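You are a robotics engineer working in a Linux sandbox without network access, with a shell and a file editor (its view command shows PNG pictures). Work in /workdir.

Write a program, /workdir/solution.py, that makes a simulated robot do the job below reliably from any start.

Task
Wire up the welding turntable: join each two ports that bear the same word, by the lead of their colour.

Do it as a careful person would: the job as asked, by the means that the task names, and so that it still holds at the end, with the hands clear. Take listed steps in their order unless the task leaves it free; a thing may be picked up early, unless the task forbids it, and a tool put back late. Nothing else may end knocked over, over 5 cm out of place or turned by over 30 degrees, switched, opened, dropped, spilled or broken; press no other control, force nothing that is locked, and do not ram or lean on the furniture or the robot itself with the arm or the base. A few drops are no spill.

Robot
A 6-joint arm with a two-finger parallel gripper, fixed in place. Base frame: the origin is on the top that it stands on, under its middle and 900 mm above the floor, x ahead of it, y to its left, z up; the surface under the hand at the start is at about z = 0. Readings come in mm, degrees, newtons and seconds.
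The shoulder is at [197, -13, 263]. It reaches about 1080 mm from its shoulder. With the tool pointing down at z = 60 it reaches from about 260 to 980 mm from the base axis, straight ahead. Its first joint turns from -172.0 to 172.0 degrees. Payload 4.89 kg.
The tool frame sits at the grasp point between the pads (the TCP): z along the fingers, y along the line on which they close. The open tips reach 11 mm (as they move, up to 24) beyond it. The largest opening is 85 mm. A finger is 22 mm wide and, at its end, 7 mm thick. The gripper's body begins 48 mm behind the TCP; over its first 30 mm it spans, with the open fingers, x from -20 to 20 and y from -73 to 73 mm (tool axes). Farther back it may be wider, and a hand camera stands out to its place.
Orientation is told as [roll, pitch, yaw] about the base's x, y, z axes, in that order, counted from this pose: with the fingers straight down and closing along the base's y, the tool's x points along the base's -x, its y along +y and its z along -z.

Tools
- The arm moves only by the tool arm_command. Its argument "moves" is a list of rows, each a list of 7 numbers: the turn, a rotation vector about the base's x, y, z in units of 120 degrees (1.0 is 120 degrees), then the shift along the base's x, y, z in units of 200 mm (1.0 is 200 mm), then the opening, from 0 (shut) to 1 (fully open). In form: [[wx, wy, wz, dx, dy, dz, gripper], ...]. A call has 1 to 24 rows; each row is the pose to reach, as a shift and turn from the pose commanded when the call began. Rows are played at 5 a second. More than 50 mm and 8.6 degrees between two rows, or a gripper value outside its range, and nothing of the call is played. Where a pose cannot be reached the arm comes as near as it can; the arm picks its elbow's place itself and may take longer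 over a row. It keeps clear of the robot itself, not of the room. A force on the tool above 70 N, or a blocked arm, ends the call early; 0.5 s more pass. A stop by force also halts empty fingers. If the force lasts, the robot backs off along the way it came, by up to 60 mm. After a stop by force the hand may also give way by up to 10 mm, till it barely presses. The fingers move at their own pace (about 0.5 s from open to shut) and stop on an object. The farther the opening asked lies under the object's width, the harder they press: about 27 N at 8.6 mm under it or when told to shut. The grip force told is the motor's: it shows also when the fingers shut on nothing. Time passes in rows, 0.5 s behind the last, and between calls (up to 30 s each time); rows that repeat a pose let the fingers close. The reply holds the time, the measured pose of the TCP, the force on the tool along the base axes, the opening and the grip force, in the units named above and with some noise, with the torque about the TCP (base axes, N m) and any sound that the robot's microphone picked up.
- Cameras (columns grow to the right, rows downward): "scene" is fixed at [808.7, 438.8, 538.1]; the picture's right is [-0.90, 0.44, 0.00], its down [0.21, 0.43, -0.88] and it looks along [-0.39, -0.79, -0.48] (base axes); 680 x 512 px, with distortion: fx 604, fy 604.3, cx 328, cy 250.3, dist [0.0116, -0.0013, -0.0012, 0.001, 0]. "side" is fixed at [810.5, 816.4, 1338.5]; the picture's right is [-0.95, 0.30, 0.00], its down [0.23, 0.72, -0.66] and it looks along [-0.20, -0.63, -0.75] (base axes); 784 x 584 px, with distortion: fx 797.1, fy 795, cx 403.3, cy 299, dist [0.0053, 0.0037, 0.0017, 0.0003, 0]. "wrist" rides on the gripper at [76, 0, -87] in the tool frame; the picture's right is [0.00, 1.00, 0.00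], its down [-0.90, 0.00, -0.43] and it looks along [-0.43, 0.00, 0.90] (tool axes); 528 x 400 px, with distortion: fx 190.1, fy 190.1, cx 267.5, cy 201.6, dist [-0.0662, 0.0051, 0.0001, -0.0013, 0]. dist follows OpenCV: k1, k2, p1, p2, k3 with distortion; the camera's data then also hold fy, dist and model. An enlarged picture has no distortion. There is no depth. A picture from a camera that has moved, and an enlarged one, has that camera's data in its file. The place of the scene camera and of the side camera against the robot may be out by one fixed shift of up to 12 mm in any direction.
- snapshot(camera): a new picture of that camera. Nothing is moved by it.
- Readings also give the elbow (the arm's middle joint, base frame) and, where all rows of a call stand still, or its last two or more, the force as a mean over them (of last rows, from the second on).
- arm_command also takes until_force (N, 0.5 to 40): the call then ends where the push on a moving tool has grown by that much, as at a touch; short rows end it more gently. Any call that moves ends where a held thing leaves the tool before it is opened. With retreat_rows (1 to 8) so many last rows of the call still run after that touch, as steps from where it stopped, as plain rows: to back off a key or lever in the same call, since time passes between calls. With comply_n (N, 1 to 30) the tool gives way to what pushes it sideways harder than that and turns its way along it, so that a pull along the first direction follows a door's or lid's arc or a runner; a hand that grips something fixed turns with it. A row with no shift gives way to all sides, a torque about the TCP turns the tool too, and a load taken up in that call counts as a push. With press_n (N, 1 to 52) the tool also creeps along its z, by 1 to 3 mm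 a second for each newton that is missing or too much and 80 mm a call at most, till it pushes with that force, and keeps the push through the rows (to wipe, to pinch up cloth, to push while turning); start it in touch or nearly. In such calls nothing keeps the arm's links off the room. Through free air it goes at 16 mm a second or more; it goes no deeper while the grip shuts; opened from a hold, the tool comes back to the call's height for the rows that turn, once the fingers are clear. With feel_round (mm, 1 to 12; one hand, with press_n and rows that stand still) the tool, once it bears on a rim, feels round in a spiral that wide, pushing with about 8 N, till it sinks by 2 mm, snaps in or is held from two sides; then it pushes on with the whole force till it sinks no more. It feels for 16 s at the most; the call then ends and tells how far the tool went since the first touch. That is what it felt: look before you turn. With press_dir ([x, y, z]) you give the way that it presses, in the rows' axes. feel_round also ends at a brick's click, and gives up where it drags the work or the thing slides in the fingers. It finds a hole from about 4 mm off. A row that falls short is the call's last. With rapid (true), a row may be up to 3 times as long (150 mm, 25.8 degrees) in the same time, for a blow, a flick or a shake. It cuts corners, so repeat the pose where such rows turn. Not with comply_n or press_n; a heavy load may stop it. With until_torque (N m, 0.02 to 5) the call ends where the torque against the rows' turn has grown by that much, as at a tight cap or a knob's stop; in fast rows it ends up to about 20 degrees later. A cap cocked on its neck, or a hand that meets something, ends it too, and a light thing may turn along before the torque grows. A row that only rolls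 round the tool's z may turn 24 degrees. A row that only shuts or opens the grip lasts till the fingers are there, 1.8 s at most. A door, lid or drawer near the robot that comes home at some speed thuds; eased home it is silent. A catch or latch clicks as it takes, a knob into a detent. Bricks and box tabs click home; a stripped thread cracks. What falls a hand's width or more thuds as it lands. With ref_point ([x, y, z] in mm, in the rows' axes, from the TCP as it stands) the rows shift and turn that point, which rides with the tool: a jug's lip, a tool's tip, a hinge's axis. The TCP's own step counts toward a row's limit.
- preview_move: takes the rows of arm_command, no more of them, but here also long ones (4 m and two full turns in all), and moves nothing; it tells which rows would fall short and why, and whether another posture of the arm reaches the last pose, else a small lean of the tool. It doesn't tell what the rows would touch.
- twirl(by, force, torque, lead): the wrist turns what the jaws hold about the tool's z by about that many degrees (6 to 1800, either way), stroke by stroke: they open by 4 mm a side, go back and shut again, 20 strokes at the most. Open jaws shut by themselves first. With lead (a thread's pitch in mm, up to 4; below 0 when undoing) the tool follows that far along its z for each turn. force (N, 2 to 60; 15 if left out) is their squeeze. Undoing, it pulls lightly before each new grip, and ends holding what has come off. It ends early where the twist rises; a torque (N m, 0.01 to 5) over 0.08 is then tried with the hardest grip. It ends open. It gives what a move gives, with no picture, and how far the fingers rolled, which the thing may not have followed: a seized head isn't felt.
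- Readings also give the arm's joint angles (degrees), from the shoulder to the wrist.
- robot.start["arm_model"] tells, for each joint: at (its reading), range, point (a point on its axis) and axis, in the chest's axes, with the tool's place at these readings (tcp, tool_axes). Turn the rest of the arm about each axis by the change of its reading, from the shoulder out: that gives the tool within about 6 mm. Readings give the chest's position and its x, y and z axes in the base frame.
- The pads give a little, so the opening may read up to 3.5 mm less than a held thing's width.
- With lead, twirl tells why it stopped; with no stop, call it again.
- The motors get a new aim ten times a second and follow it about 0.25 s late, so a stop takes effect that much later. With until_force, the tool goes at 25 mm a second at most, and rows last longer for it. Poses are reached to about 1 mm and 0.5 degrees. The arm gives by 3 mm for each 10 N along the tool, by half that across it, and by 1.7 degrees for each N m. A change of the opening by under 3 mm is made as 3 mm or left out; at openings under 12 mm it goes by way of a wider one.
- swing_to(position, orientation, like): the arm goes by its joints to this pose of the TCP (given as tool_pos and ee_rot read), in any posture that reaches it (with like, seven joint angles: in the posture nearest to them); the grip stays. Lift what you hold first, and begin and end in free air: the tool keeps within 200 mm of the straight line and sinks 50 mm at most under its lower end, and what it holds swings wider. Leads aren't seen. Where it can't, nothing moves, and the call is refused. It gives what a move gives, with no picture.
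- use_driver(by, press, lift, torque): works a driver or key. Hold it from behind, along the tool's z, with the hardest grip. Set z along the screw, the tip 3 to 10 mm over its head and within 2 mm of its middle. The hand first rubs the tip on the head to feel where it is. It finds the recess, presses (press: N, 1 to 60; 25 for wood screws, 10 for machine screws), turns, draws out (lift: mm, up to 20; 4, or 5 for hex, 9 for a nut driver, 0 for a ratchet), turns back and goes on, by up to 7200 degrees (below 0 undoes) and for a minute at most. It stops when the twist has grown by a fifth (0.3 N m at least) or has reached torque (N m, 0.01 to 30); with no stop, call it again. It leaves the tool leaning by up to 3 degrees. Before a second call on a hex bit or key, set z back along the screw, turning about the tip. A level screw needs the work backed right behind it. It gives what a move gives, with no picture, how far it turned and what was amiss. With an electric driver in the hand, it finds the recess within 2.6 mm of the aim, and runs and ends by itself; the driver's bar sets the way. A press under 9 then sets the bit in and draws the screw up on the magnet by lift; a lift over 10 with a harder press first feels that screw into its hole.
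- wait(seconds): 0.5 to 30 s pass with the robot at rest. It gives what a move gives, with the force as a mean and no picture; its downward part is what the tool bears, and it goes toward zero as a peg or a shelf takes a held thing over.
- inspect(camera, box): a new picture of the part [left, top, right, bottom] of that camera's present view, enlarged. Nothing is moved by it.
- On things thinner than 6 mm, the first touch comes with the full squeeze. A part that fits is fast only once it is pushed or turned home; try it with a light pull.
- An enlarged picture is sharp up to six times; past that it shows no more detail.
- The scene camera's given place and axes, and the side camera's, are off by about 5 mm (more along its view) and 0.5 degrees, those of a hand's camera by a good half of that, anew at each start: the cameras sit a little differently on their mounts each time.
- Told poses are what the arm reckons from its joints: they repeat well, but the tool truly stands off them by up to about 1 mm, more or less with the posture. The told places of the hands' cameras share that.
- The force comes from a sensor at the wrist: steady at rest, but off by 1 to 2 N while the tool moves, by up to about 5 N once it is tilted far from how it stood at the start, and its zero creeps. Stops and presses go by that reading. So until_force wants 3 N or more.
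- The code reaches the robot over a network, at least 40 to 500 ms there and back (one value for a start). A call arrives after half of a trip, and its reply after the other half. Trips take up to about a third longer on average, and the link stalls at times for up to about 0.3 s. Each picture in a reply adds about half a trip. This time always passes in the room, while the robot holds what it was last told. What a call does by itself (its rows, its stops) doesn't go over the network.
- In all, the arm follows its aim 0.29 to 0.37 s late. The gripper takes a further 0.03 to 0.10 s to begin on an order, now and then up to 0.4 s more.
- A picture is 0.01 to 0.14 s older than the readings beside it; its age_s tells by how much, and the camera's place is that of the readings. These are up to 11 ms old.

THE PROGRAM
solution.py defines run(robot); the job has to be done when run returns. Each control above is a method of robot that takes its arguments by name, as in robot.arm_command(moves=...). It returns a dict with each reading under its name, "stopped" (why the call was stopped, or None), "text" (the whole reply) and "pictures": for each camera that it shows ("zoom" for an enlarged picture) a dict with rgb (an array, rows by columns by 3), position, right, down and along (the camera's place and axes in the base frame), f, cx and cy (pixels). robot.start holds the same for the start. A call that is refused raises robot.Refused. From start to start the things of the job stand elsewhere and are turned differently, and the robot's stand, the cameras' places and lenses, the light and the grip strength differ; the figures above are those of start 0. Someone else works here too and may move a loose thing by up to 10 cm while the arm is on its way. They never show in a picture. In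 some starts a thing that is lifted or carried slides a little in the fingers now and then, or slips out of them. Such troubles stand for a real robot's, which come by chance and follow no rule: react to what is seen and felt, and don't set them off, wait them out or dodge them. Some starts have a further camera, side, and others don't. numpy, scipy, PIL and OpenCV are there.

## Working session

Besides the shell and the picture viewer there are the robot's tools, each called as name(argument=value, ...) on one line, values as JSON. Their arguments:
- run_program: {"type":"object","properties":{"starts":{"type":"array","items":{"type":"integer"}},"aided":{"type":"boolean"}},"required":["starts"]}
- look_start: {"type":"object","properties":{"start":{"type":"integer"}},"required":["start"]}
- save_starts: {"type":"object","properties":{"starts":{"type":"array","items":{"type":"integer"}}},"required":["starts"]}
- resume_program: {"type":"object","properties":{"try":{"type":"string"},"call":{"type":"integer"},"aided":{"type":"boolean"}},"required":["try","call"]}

Start 0 reads:
time_s: 0.0
tool_pos: [161.2, -353.0, 287.3]
ee_rot: [0.0, 0.0, 0.0]
ft_force: [0.0, 0.0, 0.0]
torque: [0.0, 0.0, 0.0]
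gripper_width: 85.2
gripper_force: 0.0
joint angles: [-95.4, -17.0, 0.0, 128.0, 111.0, 90.0, -95.4]
elbow: [79.0, 123.0, 668.7]
chest position: [0.1, 0.0, 262.9]
chest axes: [[1.0, 0.0002, 0.0], [-0.0002, 1.0, 0.0], [0.0, 0.0, 1.0]]
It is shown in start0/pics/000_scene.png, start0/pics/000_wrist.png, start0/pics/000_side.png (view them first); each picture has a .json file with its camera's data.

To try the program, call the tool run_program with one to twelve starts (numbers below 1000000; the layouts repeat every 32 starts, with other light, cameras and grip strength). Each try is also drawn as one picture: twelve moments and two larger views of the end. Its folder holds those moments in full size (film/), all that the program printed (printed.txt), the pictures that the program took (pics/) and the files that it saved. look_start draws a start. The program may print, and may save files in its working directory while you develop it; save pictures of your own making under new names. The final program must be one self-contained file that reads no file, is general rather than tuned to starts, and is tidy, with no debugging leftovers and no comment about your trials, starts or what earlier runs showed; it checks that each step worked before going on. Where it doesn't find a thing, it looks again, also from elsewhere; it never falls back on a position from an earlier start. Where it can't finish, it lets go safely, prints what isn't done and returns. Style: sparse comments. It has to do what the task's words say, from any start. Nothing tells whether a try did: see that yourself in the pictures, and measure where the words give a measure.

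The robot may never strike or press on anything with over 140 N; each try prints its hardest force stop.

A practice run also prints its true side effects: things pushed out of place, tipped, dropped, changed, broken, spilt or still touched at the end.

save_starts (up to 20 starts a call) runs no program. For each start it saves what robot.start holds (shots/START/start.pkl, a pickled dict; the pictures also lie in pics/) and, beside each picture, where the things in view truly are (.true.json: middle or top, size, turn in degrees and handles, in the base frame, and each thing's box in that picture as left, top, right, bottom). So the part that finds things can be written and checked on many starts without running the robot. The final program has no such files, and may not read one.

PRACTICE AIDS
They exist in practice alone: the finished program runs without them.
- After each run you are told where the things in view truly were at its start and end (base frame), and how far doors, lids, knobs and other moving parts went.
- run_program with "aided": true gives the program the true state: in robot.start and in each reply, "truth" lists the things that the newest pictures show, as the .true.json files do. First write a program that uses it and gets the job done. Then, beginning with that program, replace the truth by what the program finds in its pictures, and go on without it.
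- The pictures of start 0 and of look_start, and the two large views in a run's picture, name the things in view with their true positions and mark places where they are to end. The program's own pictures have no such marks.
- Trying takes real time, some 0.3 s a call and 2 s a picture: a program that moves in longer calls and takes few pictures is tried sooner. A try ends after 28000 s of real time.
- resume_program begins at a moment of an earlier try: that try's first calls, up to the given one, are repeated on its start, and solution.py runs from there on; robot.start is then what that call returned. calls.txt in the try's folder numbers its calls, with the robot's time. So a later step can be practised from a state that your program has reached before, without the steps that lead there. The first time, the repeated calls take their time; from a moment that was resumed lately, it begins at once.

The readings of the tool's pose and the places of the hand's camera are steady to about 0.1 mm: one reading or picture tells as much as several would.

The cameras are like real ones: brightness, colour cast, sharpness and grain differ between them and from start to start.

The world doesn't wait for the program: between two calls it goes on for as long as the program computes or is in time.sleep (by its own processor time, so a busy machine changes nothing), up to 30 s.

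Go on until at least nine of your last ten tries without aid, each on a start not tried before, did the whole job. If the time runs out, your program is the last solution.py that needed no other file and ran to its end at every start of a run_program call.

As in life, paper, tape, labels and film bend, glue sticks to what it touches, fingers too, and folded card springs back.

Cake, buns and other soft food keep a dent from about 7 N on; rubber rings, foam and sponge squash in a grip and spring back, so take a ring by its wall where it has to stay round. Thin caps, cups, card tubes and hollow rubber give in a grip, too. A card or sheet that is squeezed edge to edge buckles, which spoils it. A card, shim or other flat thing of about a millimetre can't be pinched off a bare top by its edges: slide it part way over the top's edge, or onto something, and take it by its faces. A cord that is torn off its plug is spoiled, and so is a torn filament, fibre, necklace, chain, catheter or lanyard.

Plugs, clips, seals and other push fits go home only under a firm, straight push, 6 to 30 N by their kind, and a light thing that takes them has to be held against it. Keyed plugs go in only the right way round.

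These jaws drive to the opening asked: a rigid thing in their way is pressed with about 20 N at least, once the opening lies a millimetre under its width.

```bash
cd /workdir; ls -laR . | head -50; cat start0/pics/*.json; nproc; python3 -c "import cv2, scipy, numpy; print(cv2.__version__, scipy.__version__, numpy.__version__)"; pip list 2>/dev/null
```

```text
.:
total 16
drwxr-xr-x  4 agent agent 4096 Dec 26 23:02 .
drwxr-xr-x 22 root  root  4096 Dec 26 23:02 ..
drwxr-xr-x  2 agent agent 4096 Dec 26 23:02 pics
drwxr-xr-x  3 agent agent 4096 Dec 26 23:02 start0

./pics:
total 8
drwxr-xr-x 2 agent agent 4096 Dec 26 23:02 .
drwxr-xr-x 4 agent agent 4096 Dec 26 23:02 ..

./start0:
total 12
drwxr-xr-x 3 agent agent 4096 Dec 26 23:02 .
drwxr-xr-x 4 agent agent 4096 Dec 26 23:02 ..
drwxr-xr-x 2 agent agent 4096 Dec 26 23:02 pics

./start0/pics:
total 1544
drwxr-xr-x 2 agent agent   4096 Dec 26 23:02 .
drwxr-xr-x 3 agent agent   4096 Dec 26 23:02 ..
-rw-r--r-- 1 agent agent    270 Jan  1  1970 000_scene.json
-rw-r--r-- 1 agent agent 570984 Jan  1  1970 000_scene.png
-rw-r--r-- 1 agent agent    272 Jan  1  1970 000_side.json
-rw-r--r-- 1 agent agent 710453 Jan  1  1970 000_side.png
-rw-r--r-- 1 agent agent    265 Jan  1  1970 000_wrist.json
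-rw-r--r-- 1 agent agent 271106 Jan  1  1970 000_wrist.png
{"position": [808.7, 438.8, 538.1], "right": [-0.896, 0.444, 0.0], "down": [0.2132, 0.4302, -0.8772], "along": [-0.3895, -0.786, -0.4801], "f": 604.0, "cx": 328.0, "cy": 250.3, "fy": 604.3, "dist": [0.0116, -0.0013, -0.0012, 0.001, 0], "model": "radial", "age_s": 0.111}{"position": [810.5, 816.4, 1338.5], "right": [-0.9526, 0.3042, 0.0], "down": [0.2288, 0.7166, -0.6588], "along": [-0.2004, -0.6276, -0.7523], "f": 797.1, "cx": 403.3, "cy": 299.0, "fy": 795.0, "dist": [0.0053, 0.0037, 0.0017, 0.0003, 0], "model": "radial", "age_s": 0.08}{"position": [84.6, -353.3, 373.8], "right": [0.0, 1.0, 0.001], "down": [0.9033, -0.0005, 0.429], "along": [0.429, 0.0009, -0.9033], "f": 190.1, "cx": 267.5, "cy": 201.6, "fy": 190.1, "dist": [-0.0662, 0.0051, 0.0001, -0.0013, 0], "model": "radial", "age_s": 0.049}2
4.12.0 1.16.1 2.3.5
```

View /workdir/start0/pics/000_scene.png

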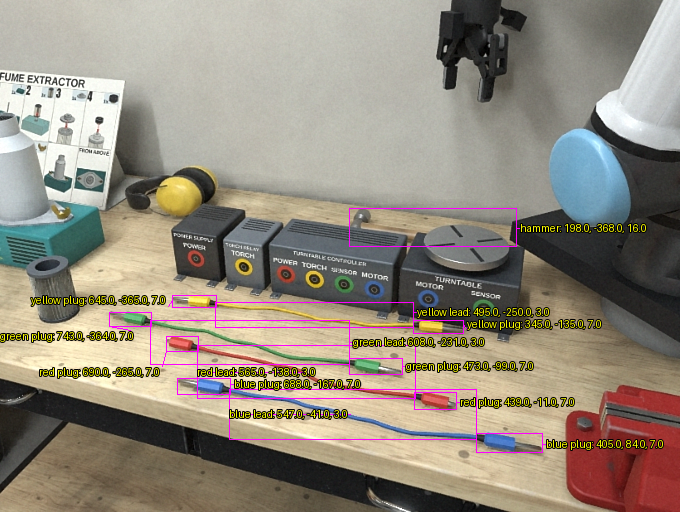

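View /workdir/start0/pics/000_wrist.png

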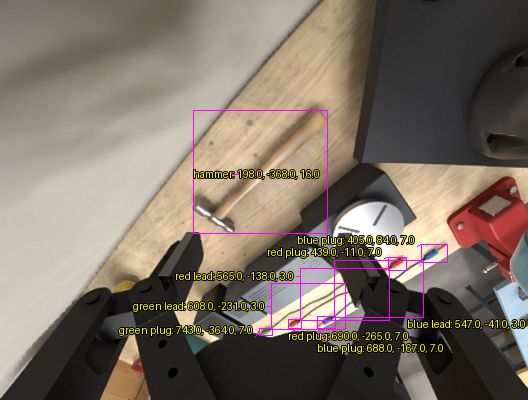

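View /workdir/start0/pics/000_side.png

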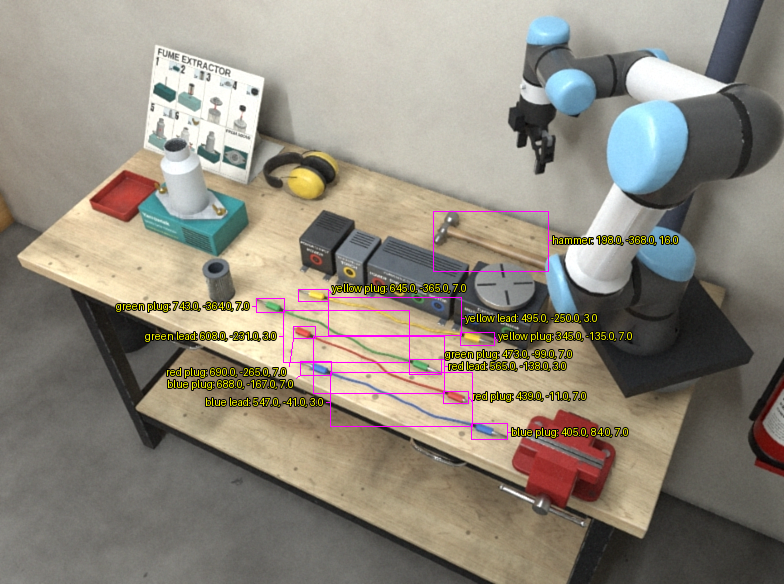

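save_starts(starts=[0,1,2,3,4,5,6,7,8,9,10,11,12,13,14,15])

```text
shots/0: start.pkl, pics/000_scene.true.json, pics/000_wrist.true.json, pics/000_side.true.json
shots/1: start.pkl, pics/000_scene.true.json, pics/000_wrist.true.json, pics/000_side.true.json
shots/2: start.pkl, pics/000_scene.true.json, pics/000_wrist.true.json, pics/000_side.true.json
shots/3: start.pkl, pics/000_scene.true.json, pics/000_wrist.true.json, pics/000_side.true.json
shots/4: start.pkl, pics/000_scene.true.json, pics/000_wrist.true.json, pics/000_side.true.json
shots/5: start.pkl, pics/000_scene.true.json, pics/000_wrist.true.json, pics/000_side.true.json
shots/6: start.pkl, pics/000_scene.true.json, pics/000_wrist.true.json, pics/000_side.true.json
shots/7: start.pkl, pics/000_scene.true.json, pics/000_wrist.true.json, pics/000_side.true.json
shots/8: start.pkl, pics/000_scene.true.json, pics/000_wrist.true.json, pics/000_side.true.json
shots/9: start.pkl, pics/000_scene.true.json, pics/000_wrist.true.json, pics/000_side.true.json
shots/10: start.pkl, pics/000_scene.true.json, pics/000_wrist.true.json, pics/000_side.true.json
shots/11: start.pkl, pics/000_scene.true.json, pics/000_wrist.true.json, pics/000_side.true.json
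shots/12: start.pkl, pics/000_scene.true.json, pics/000_wrist.true.json, pics/000_side.true.json
shots/13: start.pkl, pics/000_scene.true.json, pics/000_wrist.true.json, pics/000_side.true.json
shots/14: start.pkl, pics/000_scene.true.json, pics/000_wrist.true.json, pics/000_side.true.json
shots/15: start.pkl, pics/000_scene.true.json, pics/000_wrist.true.json, pics/000_side.true.json
```

save_starts(starts=[16,17,18,19,20,21,22,23,24,25,26,27,28,29,30,31])

```text
shots/16: start.pkl, pics/000_scene.true.json, pics/000_wrist.true.json, pics/000_side.true.json
shots/17: start.pkl, pics/000_scene.true.json, pics/000_wrist.true.json, pics/000_side.true.json
shots/18: start.pkl, pics/000_scene.true.json, pics/000_wrist.true.json, pics/000_side.true.json
shots/19: start.pkl, pics/000_scene.true.json, pics/000_wrist.true.json, pics/000_side.true.json
shots/20: start.pkl, pics/000_scene.true.json, pics/000_wrist.true.json, pics/000_side.true.json
shots/21: start.pkl, pics/000_scene.true.json, pics/000_wrist.true.json, pics/000_side.true.json
shots/22: start.pkl, pics/000_scene.true.json, pics/000_wrist.true.json, pics/000_side.true.json
shots/23: start.pkl, pics/000_scene.true.json, pics/000_wrist.true.json, pics/000_side.true.json
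shots/24: start.pkl, pics/000_scene.true.json, pics/000_wrist.true.json, pics/000_side.true.json
shots/25: start.pkl, pics/000_scene.true.json, pics/000_wrist.true.json, pics/000_side.true.json
shots/26: start.pkl, pics/000_scene.true.json, pics/000_wrist.true.json, pics/000_side.true.json
shots/27: start.pkl, pics/000_scene.true.json, pics/000_wrist.true.json, pics/000_side.true.json
shots/28: start.pkl, pics/000_scene.true.json, pics/000_wrist.true.json, pics/000_side.true.json
shots/29: start.pkl, pics/000_scene.true.json, pics/000_wrist.true.json, pics/000_side.true.json
shots/30: start.pkl, pics/000_scene.true.json, pics/000_wrist.true.json, pics/000_side.true.json
shots/31: start.pkl, pics/000_scene.true.json, pics/000_wrist.true.json, pics/000_side.true.json
```

```bash
cd /workdir; ls shots/0 shots/0/pics; cat shots/0/pics/000_scene.true.json; echo; python3 -c "
import pickle
s=pickle.load(open('shots/0/start.pkl','rb'))
for k,v in s.items():
    if k=='pictures':
        for c,p in v.items(): print(c,{a:(b if a!='rgb' else b.shape) for a,b in p.items()})
    else: print(k,repr(v))
"
```

```text
shots/0:
pics
start.pkl

shots/0/pics:
000_scene.json
000_scene.png
000_scene.true.json
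000_side.json
000_side.png
000_side.true.json
000_wrist.json
000_wrist.png
000_wrist.true.json
{"time_s": 0.0, "things": [{"name": "red lead", "centre": [565.0, -138.0, 3.0], "corners": [[674.0, -248.0, 7.0], [456.0, -27.0, 7.0], [456.0, -27.0, 7.0], [674.0, -248.0, 7.0]], "top_z": 7.0, "box": [197, 345, 415, 398]}, {"name": "red plug", "centre": [690.0, -265.0, 7.0], "size": [16.0, 16.0, 52.0], "yaw": -135.0, "tilt": 90, "foot_top_z": [-3.0, 18.0], "box": [166, 336, 198, 351]}, {"name": "red plug", "centre": [439.0, -11.0, 7.0], "size": [16.0, 16.0, 52.0], "yaw": -135.0, "tilt": 90, "foot_top_z": [-3.0, 18.0], "box": [414, 392, 456, 409]}, {"name": "yellow lead", "centre": [495.0, -250.0, 3.0], "corners": [[618.0, -344.0, 7.0], [618.0, -344.0, 7.0], [372.0, -156.0, 7.0], [372.0, -156.0, 7.0]], "top_z": 7.0, "box": [215, 302, 413, 327]}, {"name": "yellow plug", "centre": [645.0, -365.0, 7.0], "size": [16.0, 16.0, 72.0], "yaw": -127.0, "tilt": 90, "foot_top_z": [-3.0, 18.0], "box": [172, 295, 216, 307]}, {"name": "yellow plug", "centre": [345.0, -135.0, 7.0], "size": [16.0, 16.0, 72.0], "yaw": -127.0, "tilt": 90, "foot_top_z": [-3.0, 18.0], "box": [413, 320, 463, 333]}, {"name": "blue lead", "centre": [547.0, -41.0, 3.0], "corners": [[662.0, -144.0, 7.0], [662.0, -144.0, 7.0], [431.0, 62.0, 7.0], [431.0, 62.0, 7.0]], "top_z": 7.0, "box": [229, 389, 476, 439]}, {"name": "blue plug", "centre": [688.0, -167.0, 7.0], "size": [16.0, 16.0, 72.0], "yaw": -132.0, "tilt": 90, "foot_top_z": [-3.0, 18.0], "box": [177, 378, 230, 394]}, {"name": "blue plug", "centre": [405.0, 84.0, 7.0], "size": [16.0, 16.0, 72.0], "yaw": -132.0, "tilt": 90, "foot_top_z": [-3.0, 18.0], "box": [476, 433, 542, 452]}, {"name": "green lead", "centre": [608.0, -231.0, 3.0], "corners": [[719.0, -340.0, 7.0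], [719.0, -340.0, 7.0], [498.0, -122.0, 7.0], [498.0, -122.0, 7.0]], "top_z": 7.0, "box": [150, 320, 349, 364]}, {"name": "green plug", "centre": [743.0, -364.0, 7.0], "size": [16.0, 16.0, 72.0], "yaw": -134.0, "tilt": 90, "foot_top_z": [-3.0, 18.0], "box": [109, 312, 151, 326]}, {"name": "green plug", "centre": [473.0, -99.0, 7.0], "size": [16.0, 16.0, 72.0], "yaw": -134.0, "tilt": 90, "foot_top_z": [-3.0, 18.0], "box": [349, 358, 402, 374]}, {"name": "hammer", "centre": [198.0, -368.0, 16.0], "size": [310.0, 106.0, 31.0], "yaw": -45.0, "tilt": 0, "foot_top_z": [0.0, 31.0], "handles": [[149.0, -318.0, 13.0]], "box": [349, 208, 516, 246]}]}
stopped None
text 'time_s: 0.0\ntool_pos: [161.2, -353.0, 287.3]\nee_rot: [0.0, 0.0, 0.0]\nft_force: [0.0, 0.0, 0.0]\ntorque: [0.0, 0.0, 0.0]\ngripper_width: 85.2\ngripper_force: 0.0\njoint angles: [-95.4, -17.0, 0.0, 128.0, 111.0, 90.0, -95.4]\nelbow: [79.0, 123.0, 668.7]\nchest position: [0.1, 0.0, 262.9]\nchest axes: [[1.0, 0.0002, 0.0], [-0.0002, 1.0, 0.0], [0.0, 0.0, 1.0]]'
time_s 0.0
tool_pos [161.2, -353.0, 287.3]
ee_rot [0.0, 0.0, 0.0]
ft_force [0.0, 0.0, 0.0]
torque [0.0, 0.0, 0.0]
gripper_width 85.2
gripper_force 0.0
joint angles [-95.4, -17.0, 0.0, 128.0, 111.0, 90.0, -95.4]
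elbow [79.0, 123.0, 668.7]
chest position [0.1, 0.0, 262.9]
chest axes [[1.0, 0.0002, 0.0], [-0.0002, 1.0, 0.0], [0.0, 0.0, 1.0]]
scene {'position': array([808.7, 438.8, 538.1]), 'right': array([-0.896,  0.444,  0.   ]), 'down': array([ 0.2132,  0.4302, -0.8772]), 'along': array([-0.3895, -0.786 , -0.4801]), 'f': 604.0, 'cx': 328.0, 'cy': 250.3, 'fy': 604.3, 'dist': array([ 0.0116, -0.0013, -0.0012,  0.001 ,  0.    ]), 'model': 'radial', 'age_s': 0.111, 'rgb': (512, 680, 3)}
wrist {'position': array([  84.6, -353.3,  373.8]), 'right': array([0.   , 1.   , 0.001]), 'down': array([ 9.033e-01, -5.000e-04,  4.290e-01]), 'along': array([ 4.290e-01,  9.000e-04, -9.033e-01]), 'f': 190.1, 'cx': 267.5, 'cy': 201.6, 'fy': 190.1, 'dist': array([-0.0662,  0.0051,  0.0001, -0.0013,  0.    ]), 'model': 'radial', 'age_s': 0.049, 'rgb': (400, 528, 3)}
side {'position': array([ 810.5,  816.4, 1338.5]), 'right': array([-0.9526,  0.3042,  0.    ]), 'down': array([ 0.2288,  0.7166, -0.6588]), 'along': array([-0.2004, -0.6276, -0.7523]), 'f': 797.1, 'cx': 403.3, 'cy': 299.0, 'fy': 795.0, 'dist': array([0.0053, 0.0037, 0.0017, 0.0003, 0.    ]), 'model': 'radial', 'age_s': 0.08, 'rgb': (584, 784, 3)}
arm_model {'at': [-95.43, -17.0, 0.0, 127.97, 110.98, 90.01, -95.41], 'range': [[-170.0, 170.0], [-95.0, 112.0], [0.0, 0.0], [2.0, 164.0], [-66.0, 273.0], [-170.0, 170.0], [-175.0, 175.0]], 'point': [[60.0, 0.0, 0.0], [197.4, -13.1, 0.0], [197.4, -13.1, 0.0], [78.7, 123.1, 406.5], [44.1, -241.4, 266.2], [170.5, -253.4, 266.2], [161.0, -352.9, 166.2]], 'axis': [[0.0, 0.0, 1.0], [0.9955, -0.0946, 0.0], [0.0, 0.0, 0.0], [0.9955, -0.0946, 0.0], [-0.9955, 0.0946, 0.0], [0.0946, 0.9955, -0.0003], [-0.0003, -0.0003, -1.0]], 'slides': [False, False, False, False, False, False, False], 'tcp': [161.0, -353.0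, 24.2], 'tool_axes': [[-1.0, 0.0003, 0.0003], [0.0003, 1.0, -0.0003], [-0.0003, -0.0003, -1.0]]}
```

```bash
cd /workdir; cat > /tmp/mont.py <<'E'
import pickle, numpy as np, cv2
for g in range(8):
    ims=[]
    for s in range(g*4,g*4+4):
        st=pickle.load(open(f'shots/{s}/start.pkl','rb'))
        im=st['pictures']['scene']['rgb'][:,:,::-1].copy()
        im=cv2.resize(im,(850,640),interpolation=cv2.INTER_CUBIC)
        cv2.putText(im,str(s),(5,25),0,0.9,(0,0,255),2)
        ims.append(im)
        print(s,list(st['pictures']),st['pictures']['scene']['rgb'].shape,st['tool_pos'],st['ee_rot'],st['pictures']['scene']['position'],st['pictures']['scene']['f'],st['pictures']['wrist']['f'],st['pictures']['wrist']['rgb'].shape, st['joint angles'])
    cv2.imwrite(f'pics/m{g}.jpg',np.vstack([np.hstack(ims[:2]),np.hstack(ims[2:])]),[1,92])
E
python3 /tmp/mont.py
```

```text
0 ['scene', 'wrist', 'side'] (512, 680, 3) [161.2, -353.0, 287.3] [0.0, 0.0, 0.0] [808.7 438.8 538.1] 604.0 190.1 (400, 528, 3) [-95.4, -17.0, 0.0, 128.0, 111.0, 90.0, -95.4]
1 ['scene', 'wrist', 'side'] (512, 680, 3) [424.1, -217.1, 312.8] [-0.1, 0.0, 0.0] [1408.1  431.6  360.3] 706.5 190.1 (400, 528, 3) [-49.2, -9.3, 0.0, 118.3, 109.1, 90.0, -49.2]
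2 ['scene', 'wrist', 'side'] (512, 680, 3) [164.9, -351.5, 328.6] [-0.1, 0.0, 0.0] [995.  354.  372.6] 651.4 190.1 (400, 528, 3) [-94.9, -19.2, 0.0, 123.0, 103.9, 90.0, -94.8]
3 ['scene', 'wrist', 'side'] (512, 680, 3) [512.7, -339.8, 326.0] [-0.1, 0.0, -0.1] [1160.7  645.   485.5] 706.5 190.1 (400, 528, 3) [-50.6, 10.1, 0.0, 96.8, 107.0, 90.1, -50.5]
4 ['scene', 'wrist', 'side'] (512, 680, 3) [599.7, 170.7, 300.2] [0.0, 0.0, 0.0] [1424.6  566.3  450.4] 706.5 190.1 (400, 528, 3) [3.9, 11.3, 0.0, 99.2, 110.6, 90.0, 3.9]
5 ['scene', 'wrist', 'side'] (512, 680, 3) [615.5, -69.9, 314.4] [0.0, 0.0, -0.1] [112.2 876.3 362.7] 626.9 190.1 (400, 528, 3) [-21.1, 9.8, 0.0, 98.9, 108.7, 90.0, -21.0]
6 ['scene', 'wrist', 'side'] (512, 680, 3) [567.0, -244.1, 333.6] [0.0, 0.0, 0.0] [602.9 523.  464.9] 574.3 190.1 (400, 528, 3) [-39.4, 9.4, 0.0, 96.4, 105.8, 90.0, -39.4]
7 ['scene', 'wrist', 'side'] (512, 680, 3) [490.9, -271.9, 337.1] [0.0, 0.0, 0.0] [1548.1  143.7  465.5] 706.5 190.1 (400, 528, 3) [-47.5, 2.0, 0.0, 104.1, 106.1, 90.0, -47.5]
8 ['scene', 'wrist', 'side'] (512, 680, 3) [469.8, -98.4, 361.4] [0.0, 0.0, 0.0] [283.1 906.8 471.7] 645.2 190.1 (400, 528, 3) [-32.0, -11.6, 0.0, 112.7, 101.2, 90.0, -32.0]
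9 ['scene', 'wrist', 'side'] (512, 680, 3) [628.9, 129.1, 320.6] [0.0, 0.0, -0.1] [1216.8  247.8  365.4] 706.5 190.1 (400, 528, 3) [-0.5, 12.7, 0.0, 94.3, 107.0, 90.0, -0.4]
10 ['scene', 'wrist', 'side'] (512, 680, 3) [307.7, -331.2, 351.5] [0.0, 0.0, 0.0] [1180.5  186.5  318.6] 668.5 190.1 (400, 528, 3) [-72.2, -12.4, 0.0, 114.9, 102.5, 90.0, -72.2]
11 ['scene', 'wrist', 'side'] (512, 680, 3) [225.7, 433.0, 368.9] [0.0, 0.1, -0.1] [636.1 992.3 379.4] 656.3 190.1 (400, 528, 3) [52.2, -5.5, 0.0, 106.6, 101.0, 89.9, 52.3]
12 ['scene', 'wrist', 'side'] (512, 680, 3) [466.5, 285.3, 275.9] [0.0, 0.0, 0.0] [-14.8 808.1 473.7] 603.5 190.1 (400, 528, 3) [19.4, 3.3, 0.0, 112.3, 115.6, 90.0, 19.4]
13 ['scene', 'wrist', 'side'] (512, 680, 3) [536.1, -300.8, 364.5] [0.0, 0.0, 0.0] [1006.8  307.2  528.6] 706.5 190.1 (400, 528, 3) [-46.1, 8.4, 0.0, 92.9, 101.4, 90.0, -46.1]
14 ['scene', 'wrist', 'side'] (512, 680, 3) [244.0, 372.4, 327.6] [-0.1, -0.1, -0.1] [  36.6 1191.9  437.7] 706.5 190.1 (400, 528, 3) [45.0, -11.2, 0.0, 117.5, 106.3, 90.1, 45.0]
15 ['scene', 'wrist', 'side'] (512, 680, 3) [479.2, -127.8, 298.8] [-0.1, -0.1, 0.0] [1024.4  351.3  422.1] 706.5 190.1 (400, 528, 3) [-34.8, -6.4, 0.0, 118.1, 111.8, 90.0, -34.7]
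16 ['scene', 'wrist', 'side'] (512, 680, 3) [197.4, 604.4, 304.7] [-0.1, 0.0, 0.0] [ 621.4 1081.2  518.4] 627.1 190.1 (400, 528, 3) [64.7, 18.1, 0.0, 89.7, 107.8, 90.0, 64.7]
17 ['scene', 'wrist', 'side'] (512, 680, 3) [508.2, -332.5, 316.5] [0.0, 0.0, 0.0] [1293.9  570.5  408.3] 706.5 190.1 (400, 528, 3) [-50.5, 9.5, 0.0, 99.0, 108.4, 90.0, -50.5]
18 ['scene', 'wrist', 'side'] (512, 680, 3) [401.9, 462.8, 345.2] [0.0, 0.0, 0.0] [700.2 975.2 320.2] 706.5 190.1 (400, 528, 3) [40.1, 10.7, 0.0, 93.1, 103.8, 90.0, 40.1]
19 ['scene', 'wrist', 'side'] (512, 680, 3) [449.4, 47.9, 365.3] [0.0, 0.0, -0.1] [263.5 894.3 467.2] 637.7 190.1 (400, 528, 3) [-12.9, -16.1, 0.0, 115.5, 99.4, 90.0, -12.9]
20 ['scene', 'wrist', 'side'] (512, 680, 3) [280.5, -372.0, 306.3] [0.0, 0.0, 0.0] [1160.1  113.7  374.3] 652.0 190.1 (400, 528, 3) [-77.4, -7.7, 0.0, 117.9, 110.3, 90.0, -77.4]
21 ['scene', 'wrist', 'side'] (512, 680, 3) [197.3, 486.0, 324.1] [0.1, 0.0, 0.0] [ 23.2 911.  343.8] 706.5 190.1 (400, 528, 3) [58.8, 1.9, 0.0, 106.2, 108.1, 90.0, 58.9]
22 ['scene', 'wrist', 'side'] (512, 680, 3) [276.3, -374.3, 281.5] [-0.1, -0.1, -0.1] [904.7 391.  421.2] 629.7 190.1 (400, 528, 3) [-78.1, -6.3, 0.0, 120.7, 114.5, 90.0, -78.0]
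23 ['scene', 'wrist', 'side'] (512, 680, 3) [209.0, 599.3, 312.9] [-0.1, 0.0, 0.1] [ 646.2 1112.9  350.9] 634.3 190.1 (400, 528, 3) [63.5, 17.5, 0.0, 89.3, 106.7, 90.1, 63.5]
24 ['scene', 'wrist', 'side'] (512, 680, 3) [436.7, -455.7, 281.6] [0.0, 0.0, 0.0] [902.7 409.8 409.3] 650.1 190.1 (400, 528, 3) [-63.5, 15.5, 0.0, 96.9, 112.4, 90.0, -63.6]
25 ['scene', 'wrist', 'side'] (512, 680, 3) [563.9, 37.0, 347.9] [0.0, 0.0, 0.0] [423.9 940.5 485.9] 706.5 190.1 (400, 528, 3) [-11.2, 1.0, 0.0, 103.4, 104.5, 90.0, -11.2]
26 ['scene', 'wrist', 'side'] (512, 680, 3) [400.9, -178.5, 332.9] [0.0, 0.2, 0.0] [897.6 462.2 342.8] 658.3 190.1 (400, 528, 3) [-47.8, -16.2, 0.0, 120.4, 104.2, 90.1, -47.9]
27 ['scene', 'wrist', 'side'] (512, 680, 3) [492.1, -345.9, 286.0] [0.0, 0.0, 0.0] [920.4 435.4 329. ] 706.5 190.1 (400, 528, 3) [-52.7, 10.3, 0.0, 102.7, 113.0, 90.0, -52.7]
28 ['scene', 'wrist', 'side'] (512, 680, 3) [528.9, 238.0, 366.3] [0.0, 0.0, 0.0] [1302.   268.8  323.6] 620.8 190.1 (400, 528, 3) [12.2, 3.4, 0.0, 98.2, 101.6, 90.0, 12.2]
29 ['scene', 'wrist', 'side'] (512, 680, 3) [332.0, 429.3, 333.0] [0.0, 0.0, 0.1] [341.3 972.2 354.2] 706.5 190.1 (400, 528, 3) [42.4, 2.0, 0.0, 104.7, 106.7, 90.0, 42.2]
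30 ['scene', 'wrist', 'side'] (512, 680, 3) [373.2, 480.2, 300.6] [-0.1, 0.0, 0.1] [ 303.1 1006.1  322.9] 706.5 190.1 (400, 528, 3) [43.4, 12.2, 0.0, 98.0, 110.2, 90.0, 43.3]
31 ['scene', 'wrist', 'side'] (512, 680, 3) [521.0, 215.3, 385.1] [0.0, -0.1, 0.0] [1199.6  290.   433.5] 661.6 190.1 (400, 528, 3) [9.8, 0.5, 0.0, 98.4, 99.0, 90.0, 9.8]
```

View /workdir/pics/m0.jpg

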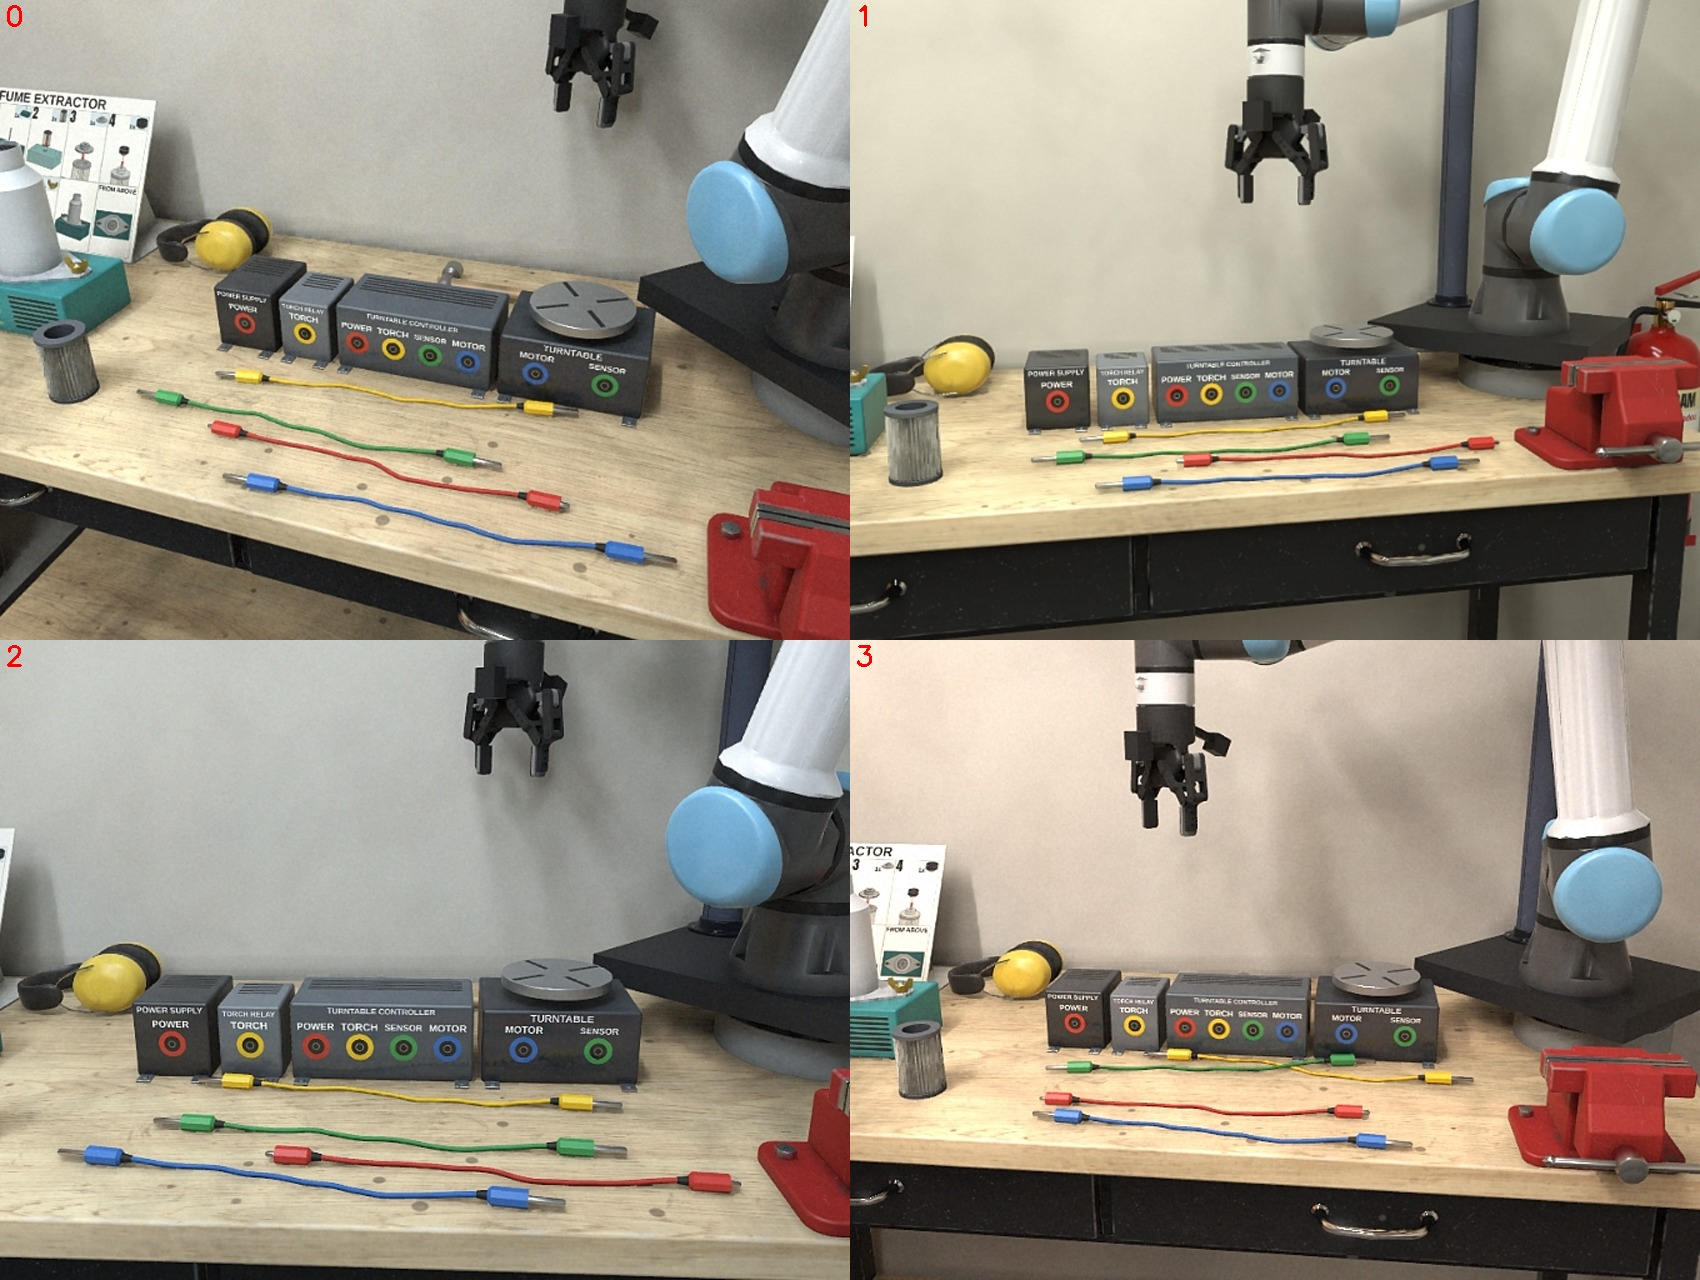

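View /workdir/pics/m1.jpg

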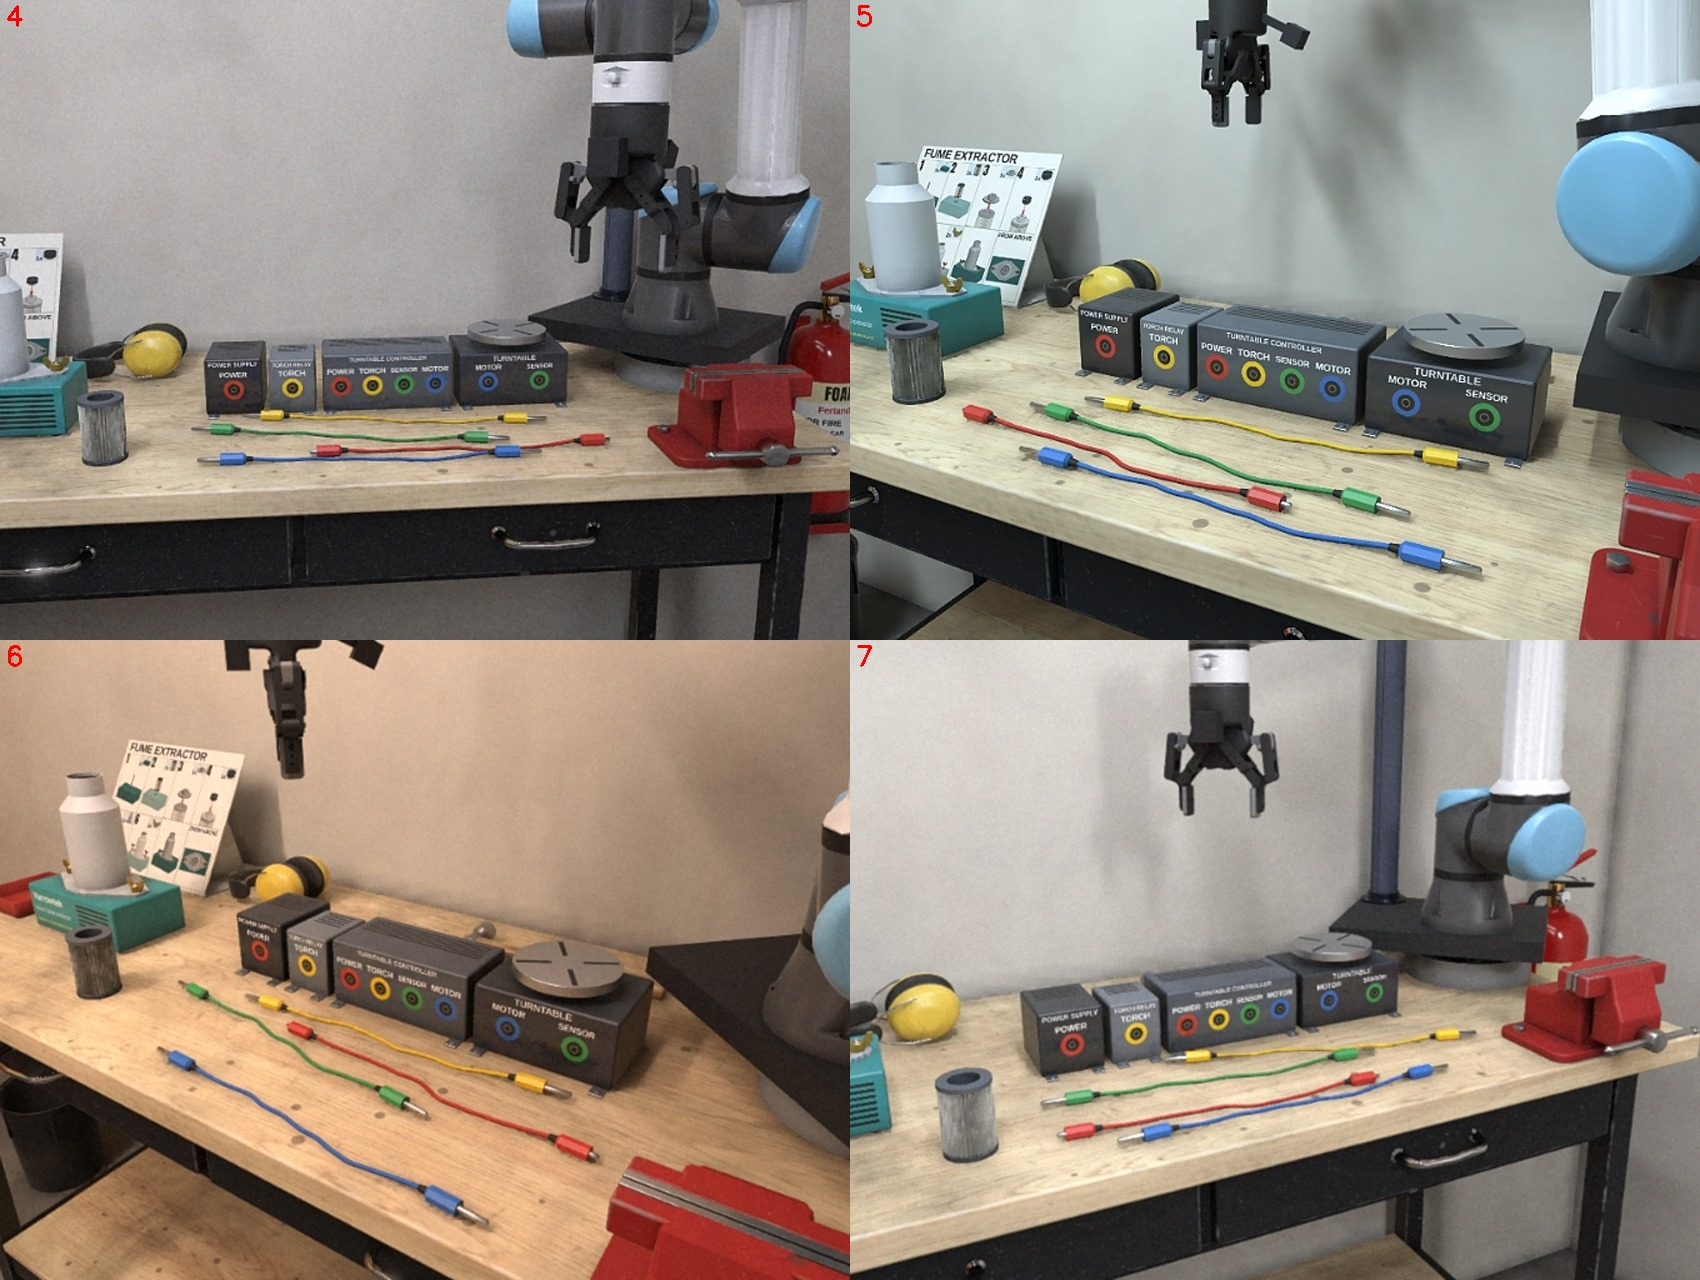

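```bash
cd /workdir; cat > /tmp/top.py <<'E'
import pickle, numpy as np, cv2, json
def proj(c,P):
    d=P-c['position']
    x=d@c['right'];y=d@c['down'];z=d@c['along']
    x=x/z;y=y/z
    k1,k2,p1,p2,k3=c.get('dist',np.zeros(5))
    r2=x*x+y*y;g=1+k1*r2+k2*r2*r2
    xd=x*g+2*p1*x*y+p2*(r2+2*x*x);yd=y*g+p1*(r2+2*y*y)+2*p2*x*y
    return np.stack([c['f']*xd+c['cx'],c.get('fy',c['f'])*yd+c['cy']],-1)
ims=[]
for s in range(32):
    st=pickle.load(open(f'shots/{s}/start.pkl','rb'))
    th=json.load(open(f'shots/{s}/pics/000_side.true.json'))['things']
    pl=[t for t in th if 'plug' in t['name']]
    C=np.mean([t['centre'] for t in pl],0)
    c=st['pictures']['side']
    ds=[]
    for i in range(0,len(pl)-1,2):
        d=np.array(pl[i]['centre'])-pl[i+1]['centre']; d/=np.linalg.norm(d)
        if d@c['right']<0:d=-d
        ds.append(d)
    u=np.mean(ds,0);u/=np.linalg.norm(u);v=np.array([u[1],-u[0],0])
    a,b=np.meshgrid(np.arange(-425,425,2.),np.arange(-250,200,2.))
    P=C+a[...,None]*u+b[...,None]*v
    q=proj(c,P).astype(np.float32)
    im=cv2.remap(c['rgb'][:,:,::-1].copy(),q[...,0],q[...,1],cv2.INTER_CUBIC)
    cv2.putText(im,str(s),(5,25),0,0.9,(0,0,255),2)
    ims.append(im)
    print(s,len(pl),C.round(),np.degrees(np.arctan2(u[1],u[0])).round(),'base at',round(-C@u),round(-C@v),[ (t['name'][0],round(np.hypot(*t['centre'][:2])),t['centre'][2]) for t in pl], set(t['name'] for t in th if 'plug' not in t['name'] and 'lead' not in t['name']))
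for g in range(2):
    cv2.imwrite(f'pics/t{g}.jpg',np.vstack([np.hstack(ims[g*16+r*4:g*16+r*4+4]) for r in range(4)]),[1,92])
E
python3 /tmp/top.py
```

```text
0 8 [ 554. -165.    7.] 138.0 base at 521 -250 [('r', 739, 7.0), ('r', 439, 7.0), ('y', 741, 7.0), ('y', 370, 7.0), ('b', 708, 7.0), ('b', 414, 7.0), ('g', 827, 7.0), ('g', 483, 7.0)] {'hammer'}
1 8 [ 536. -142.    7.] 136.0 base at 484 -269 [('r', 653, 7.0), ('r', 378, 7.0), ('y', 709, 7.0), ('y', 348, 7.0), ('b', 758, 7.0), ('b', 464, 7.0), ('g', 784, 7.0), ('g', 443, 7.0)] {'hammer'}
2 8 [ 541. -152.    7.] 129.0 base at 460 -323 [('r', 656, 7.0), ('r', 403, 7.0), ('y', 694, 7.0), ('y', 355, 7.0), ('b', 820, 7.0), ('b', 531, 7.0), ('g', 736, 7.0), ('g', 423, 7.0)] {'hammer'}
3 8 [ 531. -174.    7.] 135.0 base at 500 -251 [('r', 775, 7.0), ('r', 465, 7.0), ('y', 619, 7.0), ('y', 297, 7.0), ('b', 778, 7.0), ('b', 491, 7.0), ('g', 756, 7.0), ('g', 383, 8.0)] {'fresh filter', 'hammer'}
4 8 [ 553. -179.    7.] 130.0 base at 493 -308 [('r', 680, 7.0), ('r', 393, 7.0), ('y', 716, 7.0), ('y', 384, 7.0), ('b', 807, 7.0), ('b', 492, 7.0), ('g', 792, 7.0), ('g', 482, 7.0)] {'vice screw bar', 'vice jaw'}
5 8 [471. 279.   7.] 180.0 base at 471 -280 [('r', 794, 7.0), ('r', 495, 7.0), ('y', 660, 7.0), ('y', 303, 7.0), ('b', 693, 7.0), ('b', 409, 7.0), ('g', 717, 7.0), ('g', 408, 7.0)] {'brass wing nut', 'ear defenders', 'hammer'}
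6 8 [ 528. -170.    7.] 132.0 base at 481 -277 [('r', 629, 7.0), ('r', 335, 7.0), ('y', 704, 7.0), ('y', 343, 7.0), ('b', 751, 7.0), ('b', 469, 7.0), ('g', 814, 7.0), ('g', 491, 7.0)] {'fresh filter'}
7 8 [ 574. -182.    7.] 130.0 base at 505 -327 [('r', 844, 7.0), ('r', 541, 7.0), ('y', 619, 7.0), ('y', 345, 7.0), ('b', 799, 7.0), ('b', 485, 7.0), ('g', 804, 7.0), ('g', 470, 7.0)] {'hammer'}
8 8 [418. 266.   7.] 179.0 base at 414 -271 [('r', 606, 7.0), ('r', 359, 7.0), ('y', 577, 7.0), ('y', 292, 7.0), ('b', 775, 7.0), ('b', 482, 7.0), ('g', 676, 7.0), ('g', 321, 8.0)] {'hammer'}
9 8 [ 532. -169.    7.] 134.0 base at 492 -265 [('r', 752, 7.0), ('r', 448, 7.0), ('y', 685, 7.0), ('y', 351, 7.0), ('b', 719, 7.0), ('b', 446, 7.0), ('g', 776, 7.0), ('g', 410, 7.0)] {'vice screw bar', 'vice jaw'}
10 8 [ 543. -165.    7.] 135.0 base at 501 -267 [('r', 852, 7.0), ('r', 530, 7.0), ('y', 639, 8.0), ('y', 284, 7.0), ('b', 725, 7.0), ('b', 418, 7.0), ('g', 745, 7.0), ('g', 438, 7.0)] {'hammer'}
11 8 [467. 270.   7.] -177.0 base at 480 -248 [('r', 791, 7.0), ('r', 485, 7.0), ('y', 778, 7.0), ('y', 423, 7.0), ('b', 672, 7.0), ('b', 413, 7.0), ('g', 611, 7.0), ('g', 254, 7.0)] {'vice jaw', 'vice screw bar'}
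12 8 [452. 274.   7.] -178.0 base at 463 -254 [('r', 817, 7.0), ('r', 479, 7.0), ('y', 691, 7.0), ('y', 351, 7.0), ('b', 681, 7.0), ('b', 397, 7.0), ('g', 612, 7.0), ('g', 306, 7.0)] {'fresh filter'}
13 8 [ 518. -157.    7.] 131.0 base at 457 -291 [('r', 646, 7.0), ('r', 373, 7.0), ('y', 804, 7.0), ('y', 463, 7.0), ('b', 794, 7.0), ('b', 482, 7.0), ('g', 598, 8.0), ('g', 299, 7.0)] set()
14 8 [502. 272.   7.] 178.0 base at 494 -287 [('r', 727, 7.0), ('r', 433, 7.0), ('y', 654, 7.0), ('y', 324, 7.0), ('b', 770, 7.0), ('b', 469, 7.0), ('g', 814, 7.0), ('g', 471, 7.0)] {'vice jaw', 'vice screw bar'}
15 8 [ 523. -184.    8.] 138.0 base at 511 -215 [('r', 749, 7.0), ('r', 447, 7.0), ('y', 659, 8.0), ('y', 295, 8.0), ('b', 714, 7.0), ('b', 426, 7.0), ('g', 809, 7.0), ('g', 439, 12.0)] {'vice jaw', 'right workbench drawer'}
16 8 [486. 280.   7.] 178.0 base at 476 -297 [('r', 768, 7.0), ('r', 430, 8.0), ('y', 778, 7.0), ('y', 429, 7.0), ('b', 734, 7.0), ('b', 460, 7.0), ('g', 623, 7.0), ('g', 381, 7.0)] {'vice screw bar', 'vice jaw'}
17 8 [ 551. -149.    7.] 136.0 base at 501 -273 [('r', 737, 7.0), ('r', 442, 7.0), ('y', 636, 7.0), ('y', 294, 7.0), ('b', 769, 7.0), ('b', 470, 7.0), ('g', 824, 7.0), ('g', 475, 7.0)] {'fresh filter', 'hammer'}
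18 8 [450. 252.   7.] 180.0 base at 450 -253 [('r', 741, 7.0), ('r', 438, 7.0), ('y', 671, 7.0), ('y', 324, 7.0), ('b', 781, 7.0), ('b', 466, 7.0), ('g', 556, 7.0), ('g', 237, 7.0)] set()
19 8 [525. 239.   8.] -175.0 base at 545 -190 [('r', 862, 7.0), ('r', 506, 12.0), ('y', 756, 7.0), ('y', 390, 7.0), ('b', 738, 7.0), ('b', 428, 7.0), ('g', 675, 7.0), ('g', 344, 7.0)] {'hammer'}
20 8 [ 555. -182.    7.] 136.0 base at 526 -254 [('r', 764, 7.0), ('r', 461, 7.0), ('y', 802, 7.0), ('y', 434, 7.0), ('b', 810, 7.0), ('b', 504, 7.0), ('g', 659, 7.0), ('g', 321, 7.0)] {'hammer'}
21 8 [455. 278.   7.] -179.0 base at 460 -270 [('r', 676, 7.0), ('r', 391, 7.0), ('y', 715, 7.0), ('y', 376, 7.0), ('b', 807, 7.0), ('b', 490, 7.0), ('g', 612, 7.0), ('g', 291, 7.0)] {'vice jaw', 'vice screw bar'}
22 8 [ 528. -161.    7.] 136.0 base at 490 -255 [('r', 782, 7.0), ('r', 475, 7.0), ('y', 640, 7.0), ('y', 304, 7.0), ('b', 756, 7.0), ('b', 468, 7.0), ('g', 726, 7.0), ('g', 361, 7.0)] {'hammer'}
23 8 [483. 277.   7.] -178.0 base at 494 -256 [('r', 632, 7.0), ('r', 346, 7.0), ('y', 728, 7.0), ('y', 377, 7.0), ('b', 773, 7.0), ('b', 461, 7.0), ('g', 787, 7.0), ('g', 436, 8.0)] {'vice screw bar', 'vice jaw'}
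24 8 [ 550. -194.    7.] 135.0 base at 527 -251 [('r', 723, 7.0), ('r', 424, 7.0), ('y', 723, 7.0), ('y', 364, 7.0), ('b', 792, 7.0), ('b', 486, 7.0), ('g', 809, 7.0), ('g', 451, 7.0)] {'brass wing nut', 'ear defenders', 'hammer'}
25 8 [508. 252.   7.] -176.0 base at 523 -219 [('r', 778, 7.0), ('r', 467, 7.0), ('y', 817, 7.0), ('y', 455, 7.0), ('b', 703, 7.0), ('b', 383, 7.0), ('g', 688, 7.0), ('g', 332, 7.0)] {'hammer'}
26 8 [ 552. -153.    7.] 134.0 base at 492 -295 [('r', 684, 7.0), ('r', 416, 7.0), ('y', 716, 7.0), ('y', 352, 7.0), ('b', 806, 7.0), ('b', 533, 7.0), ('g', 763, 7.0), ('g', 428, 7.0)] {'hammer'}
27 8 [ 535. -203.    8.] 137.0 base at 531 -212 [('r', 821, 7.0), ('r', 467, 12.0), ('y', 728, 7.0), ('y', 385, 7.0), ('b', 715, 7.0), ('b', 403, 7.0), ('g', 737, 7.0), ('g', 410, 7.0)] {'fresh filter', 'hammer'}
28 8 [ 546. -207.    7.] 133.0 base at 524 -257 [('r', 839, 7.0), ('r', 532, 7.0), ('y', 800, 7.0), ('y', 435, 8.0), ('b', 715, 7.0), ('b', 408, 7.0), ('g', 686, 7.0), ('g', 352, 7.0)] {'vice screw bar', 'vice jaw'}
29 8 [465. 270.   7.] -179.0 base at 468 -264 [('r', 782, 7.0), ('r', 470, 7.0), ('y', 602, 7.0), ('y', 264, 7.0), ('b', 753, 7.0), ('b', 455, 7.0), ('g', 693, 7.0), ('g', 361, 7.0)] {'vice jaw', 'vice screw bar'}
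30 8 [411. 265.   7.] -178.0 base at 421 -249 [('r', 609, 7.0), ('r', 289, 7.0), ('y', 575, 7.0), ('y', 233, 7.0), ('b', 757, 7.0), ('b', 466, 7.0), ('g', 685, 7.0), ('g', 389, 7.0)] {'vice jaw', 'vice screw bar'}
31 8 [ 540. -144.    7.] 133.0 base at 474 -298 [('r', 737, 7.0), ('r', 437, 7.0), ('y', 755, 7.0), ('y', 403, 7.0), ('b', 778, 7.0), ('b', 484, 7.0), ('g', 639, 7.0), ('g', 352, 7.0)] {'vice jaw', 'vice screw bar'}
```

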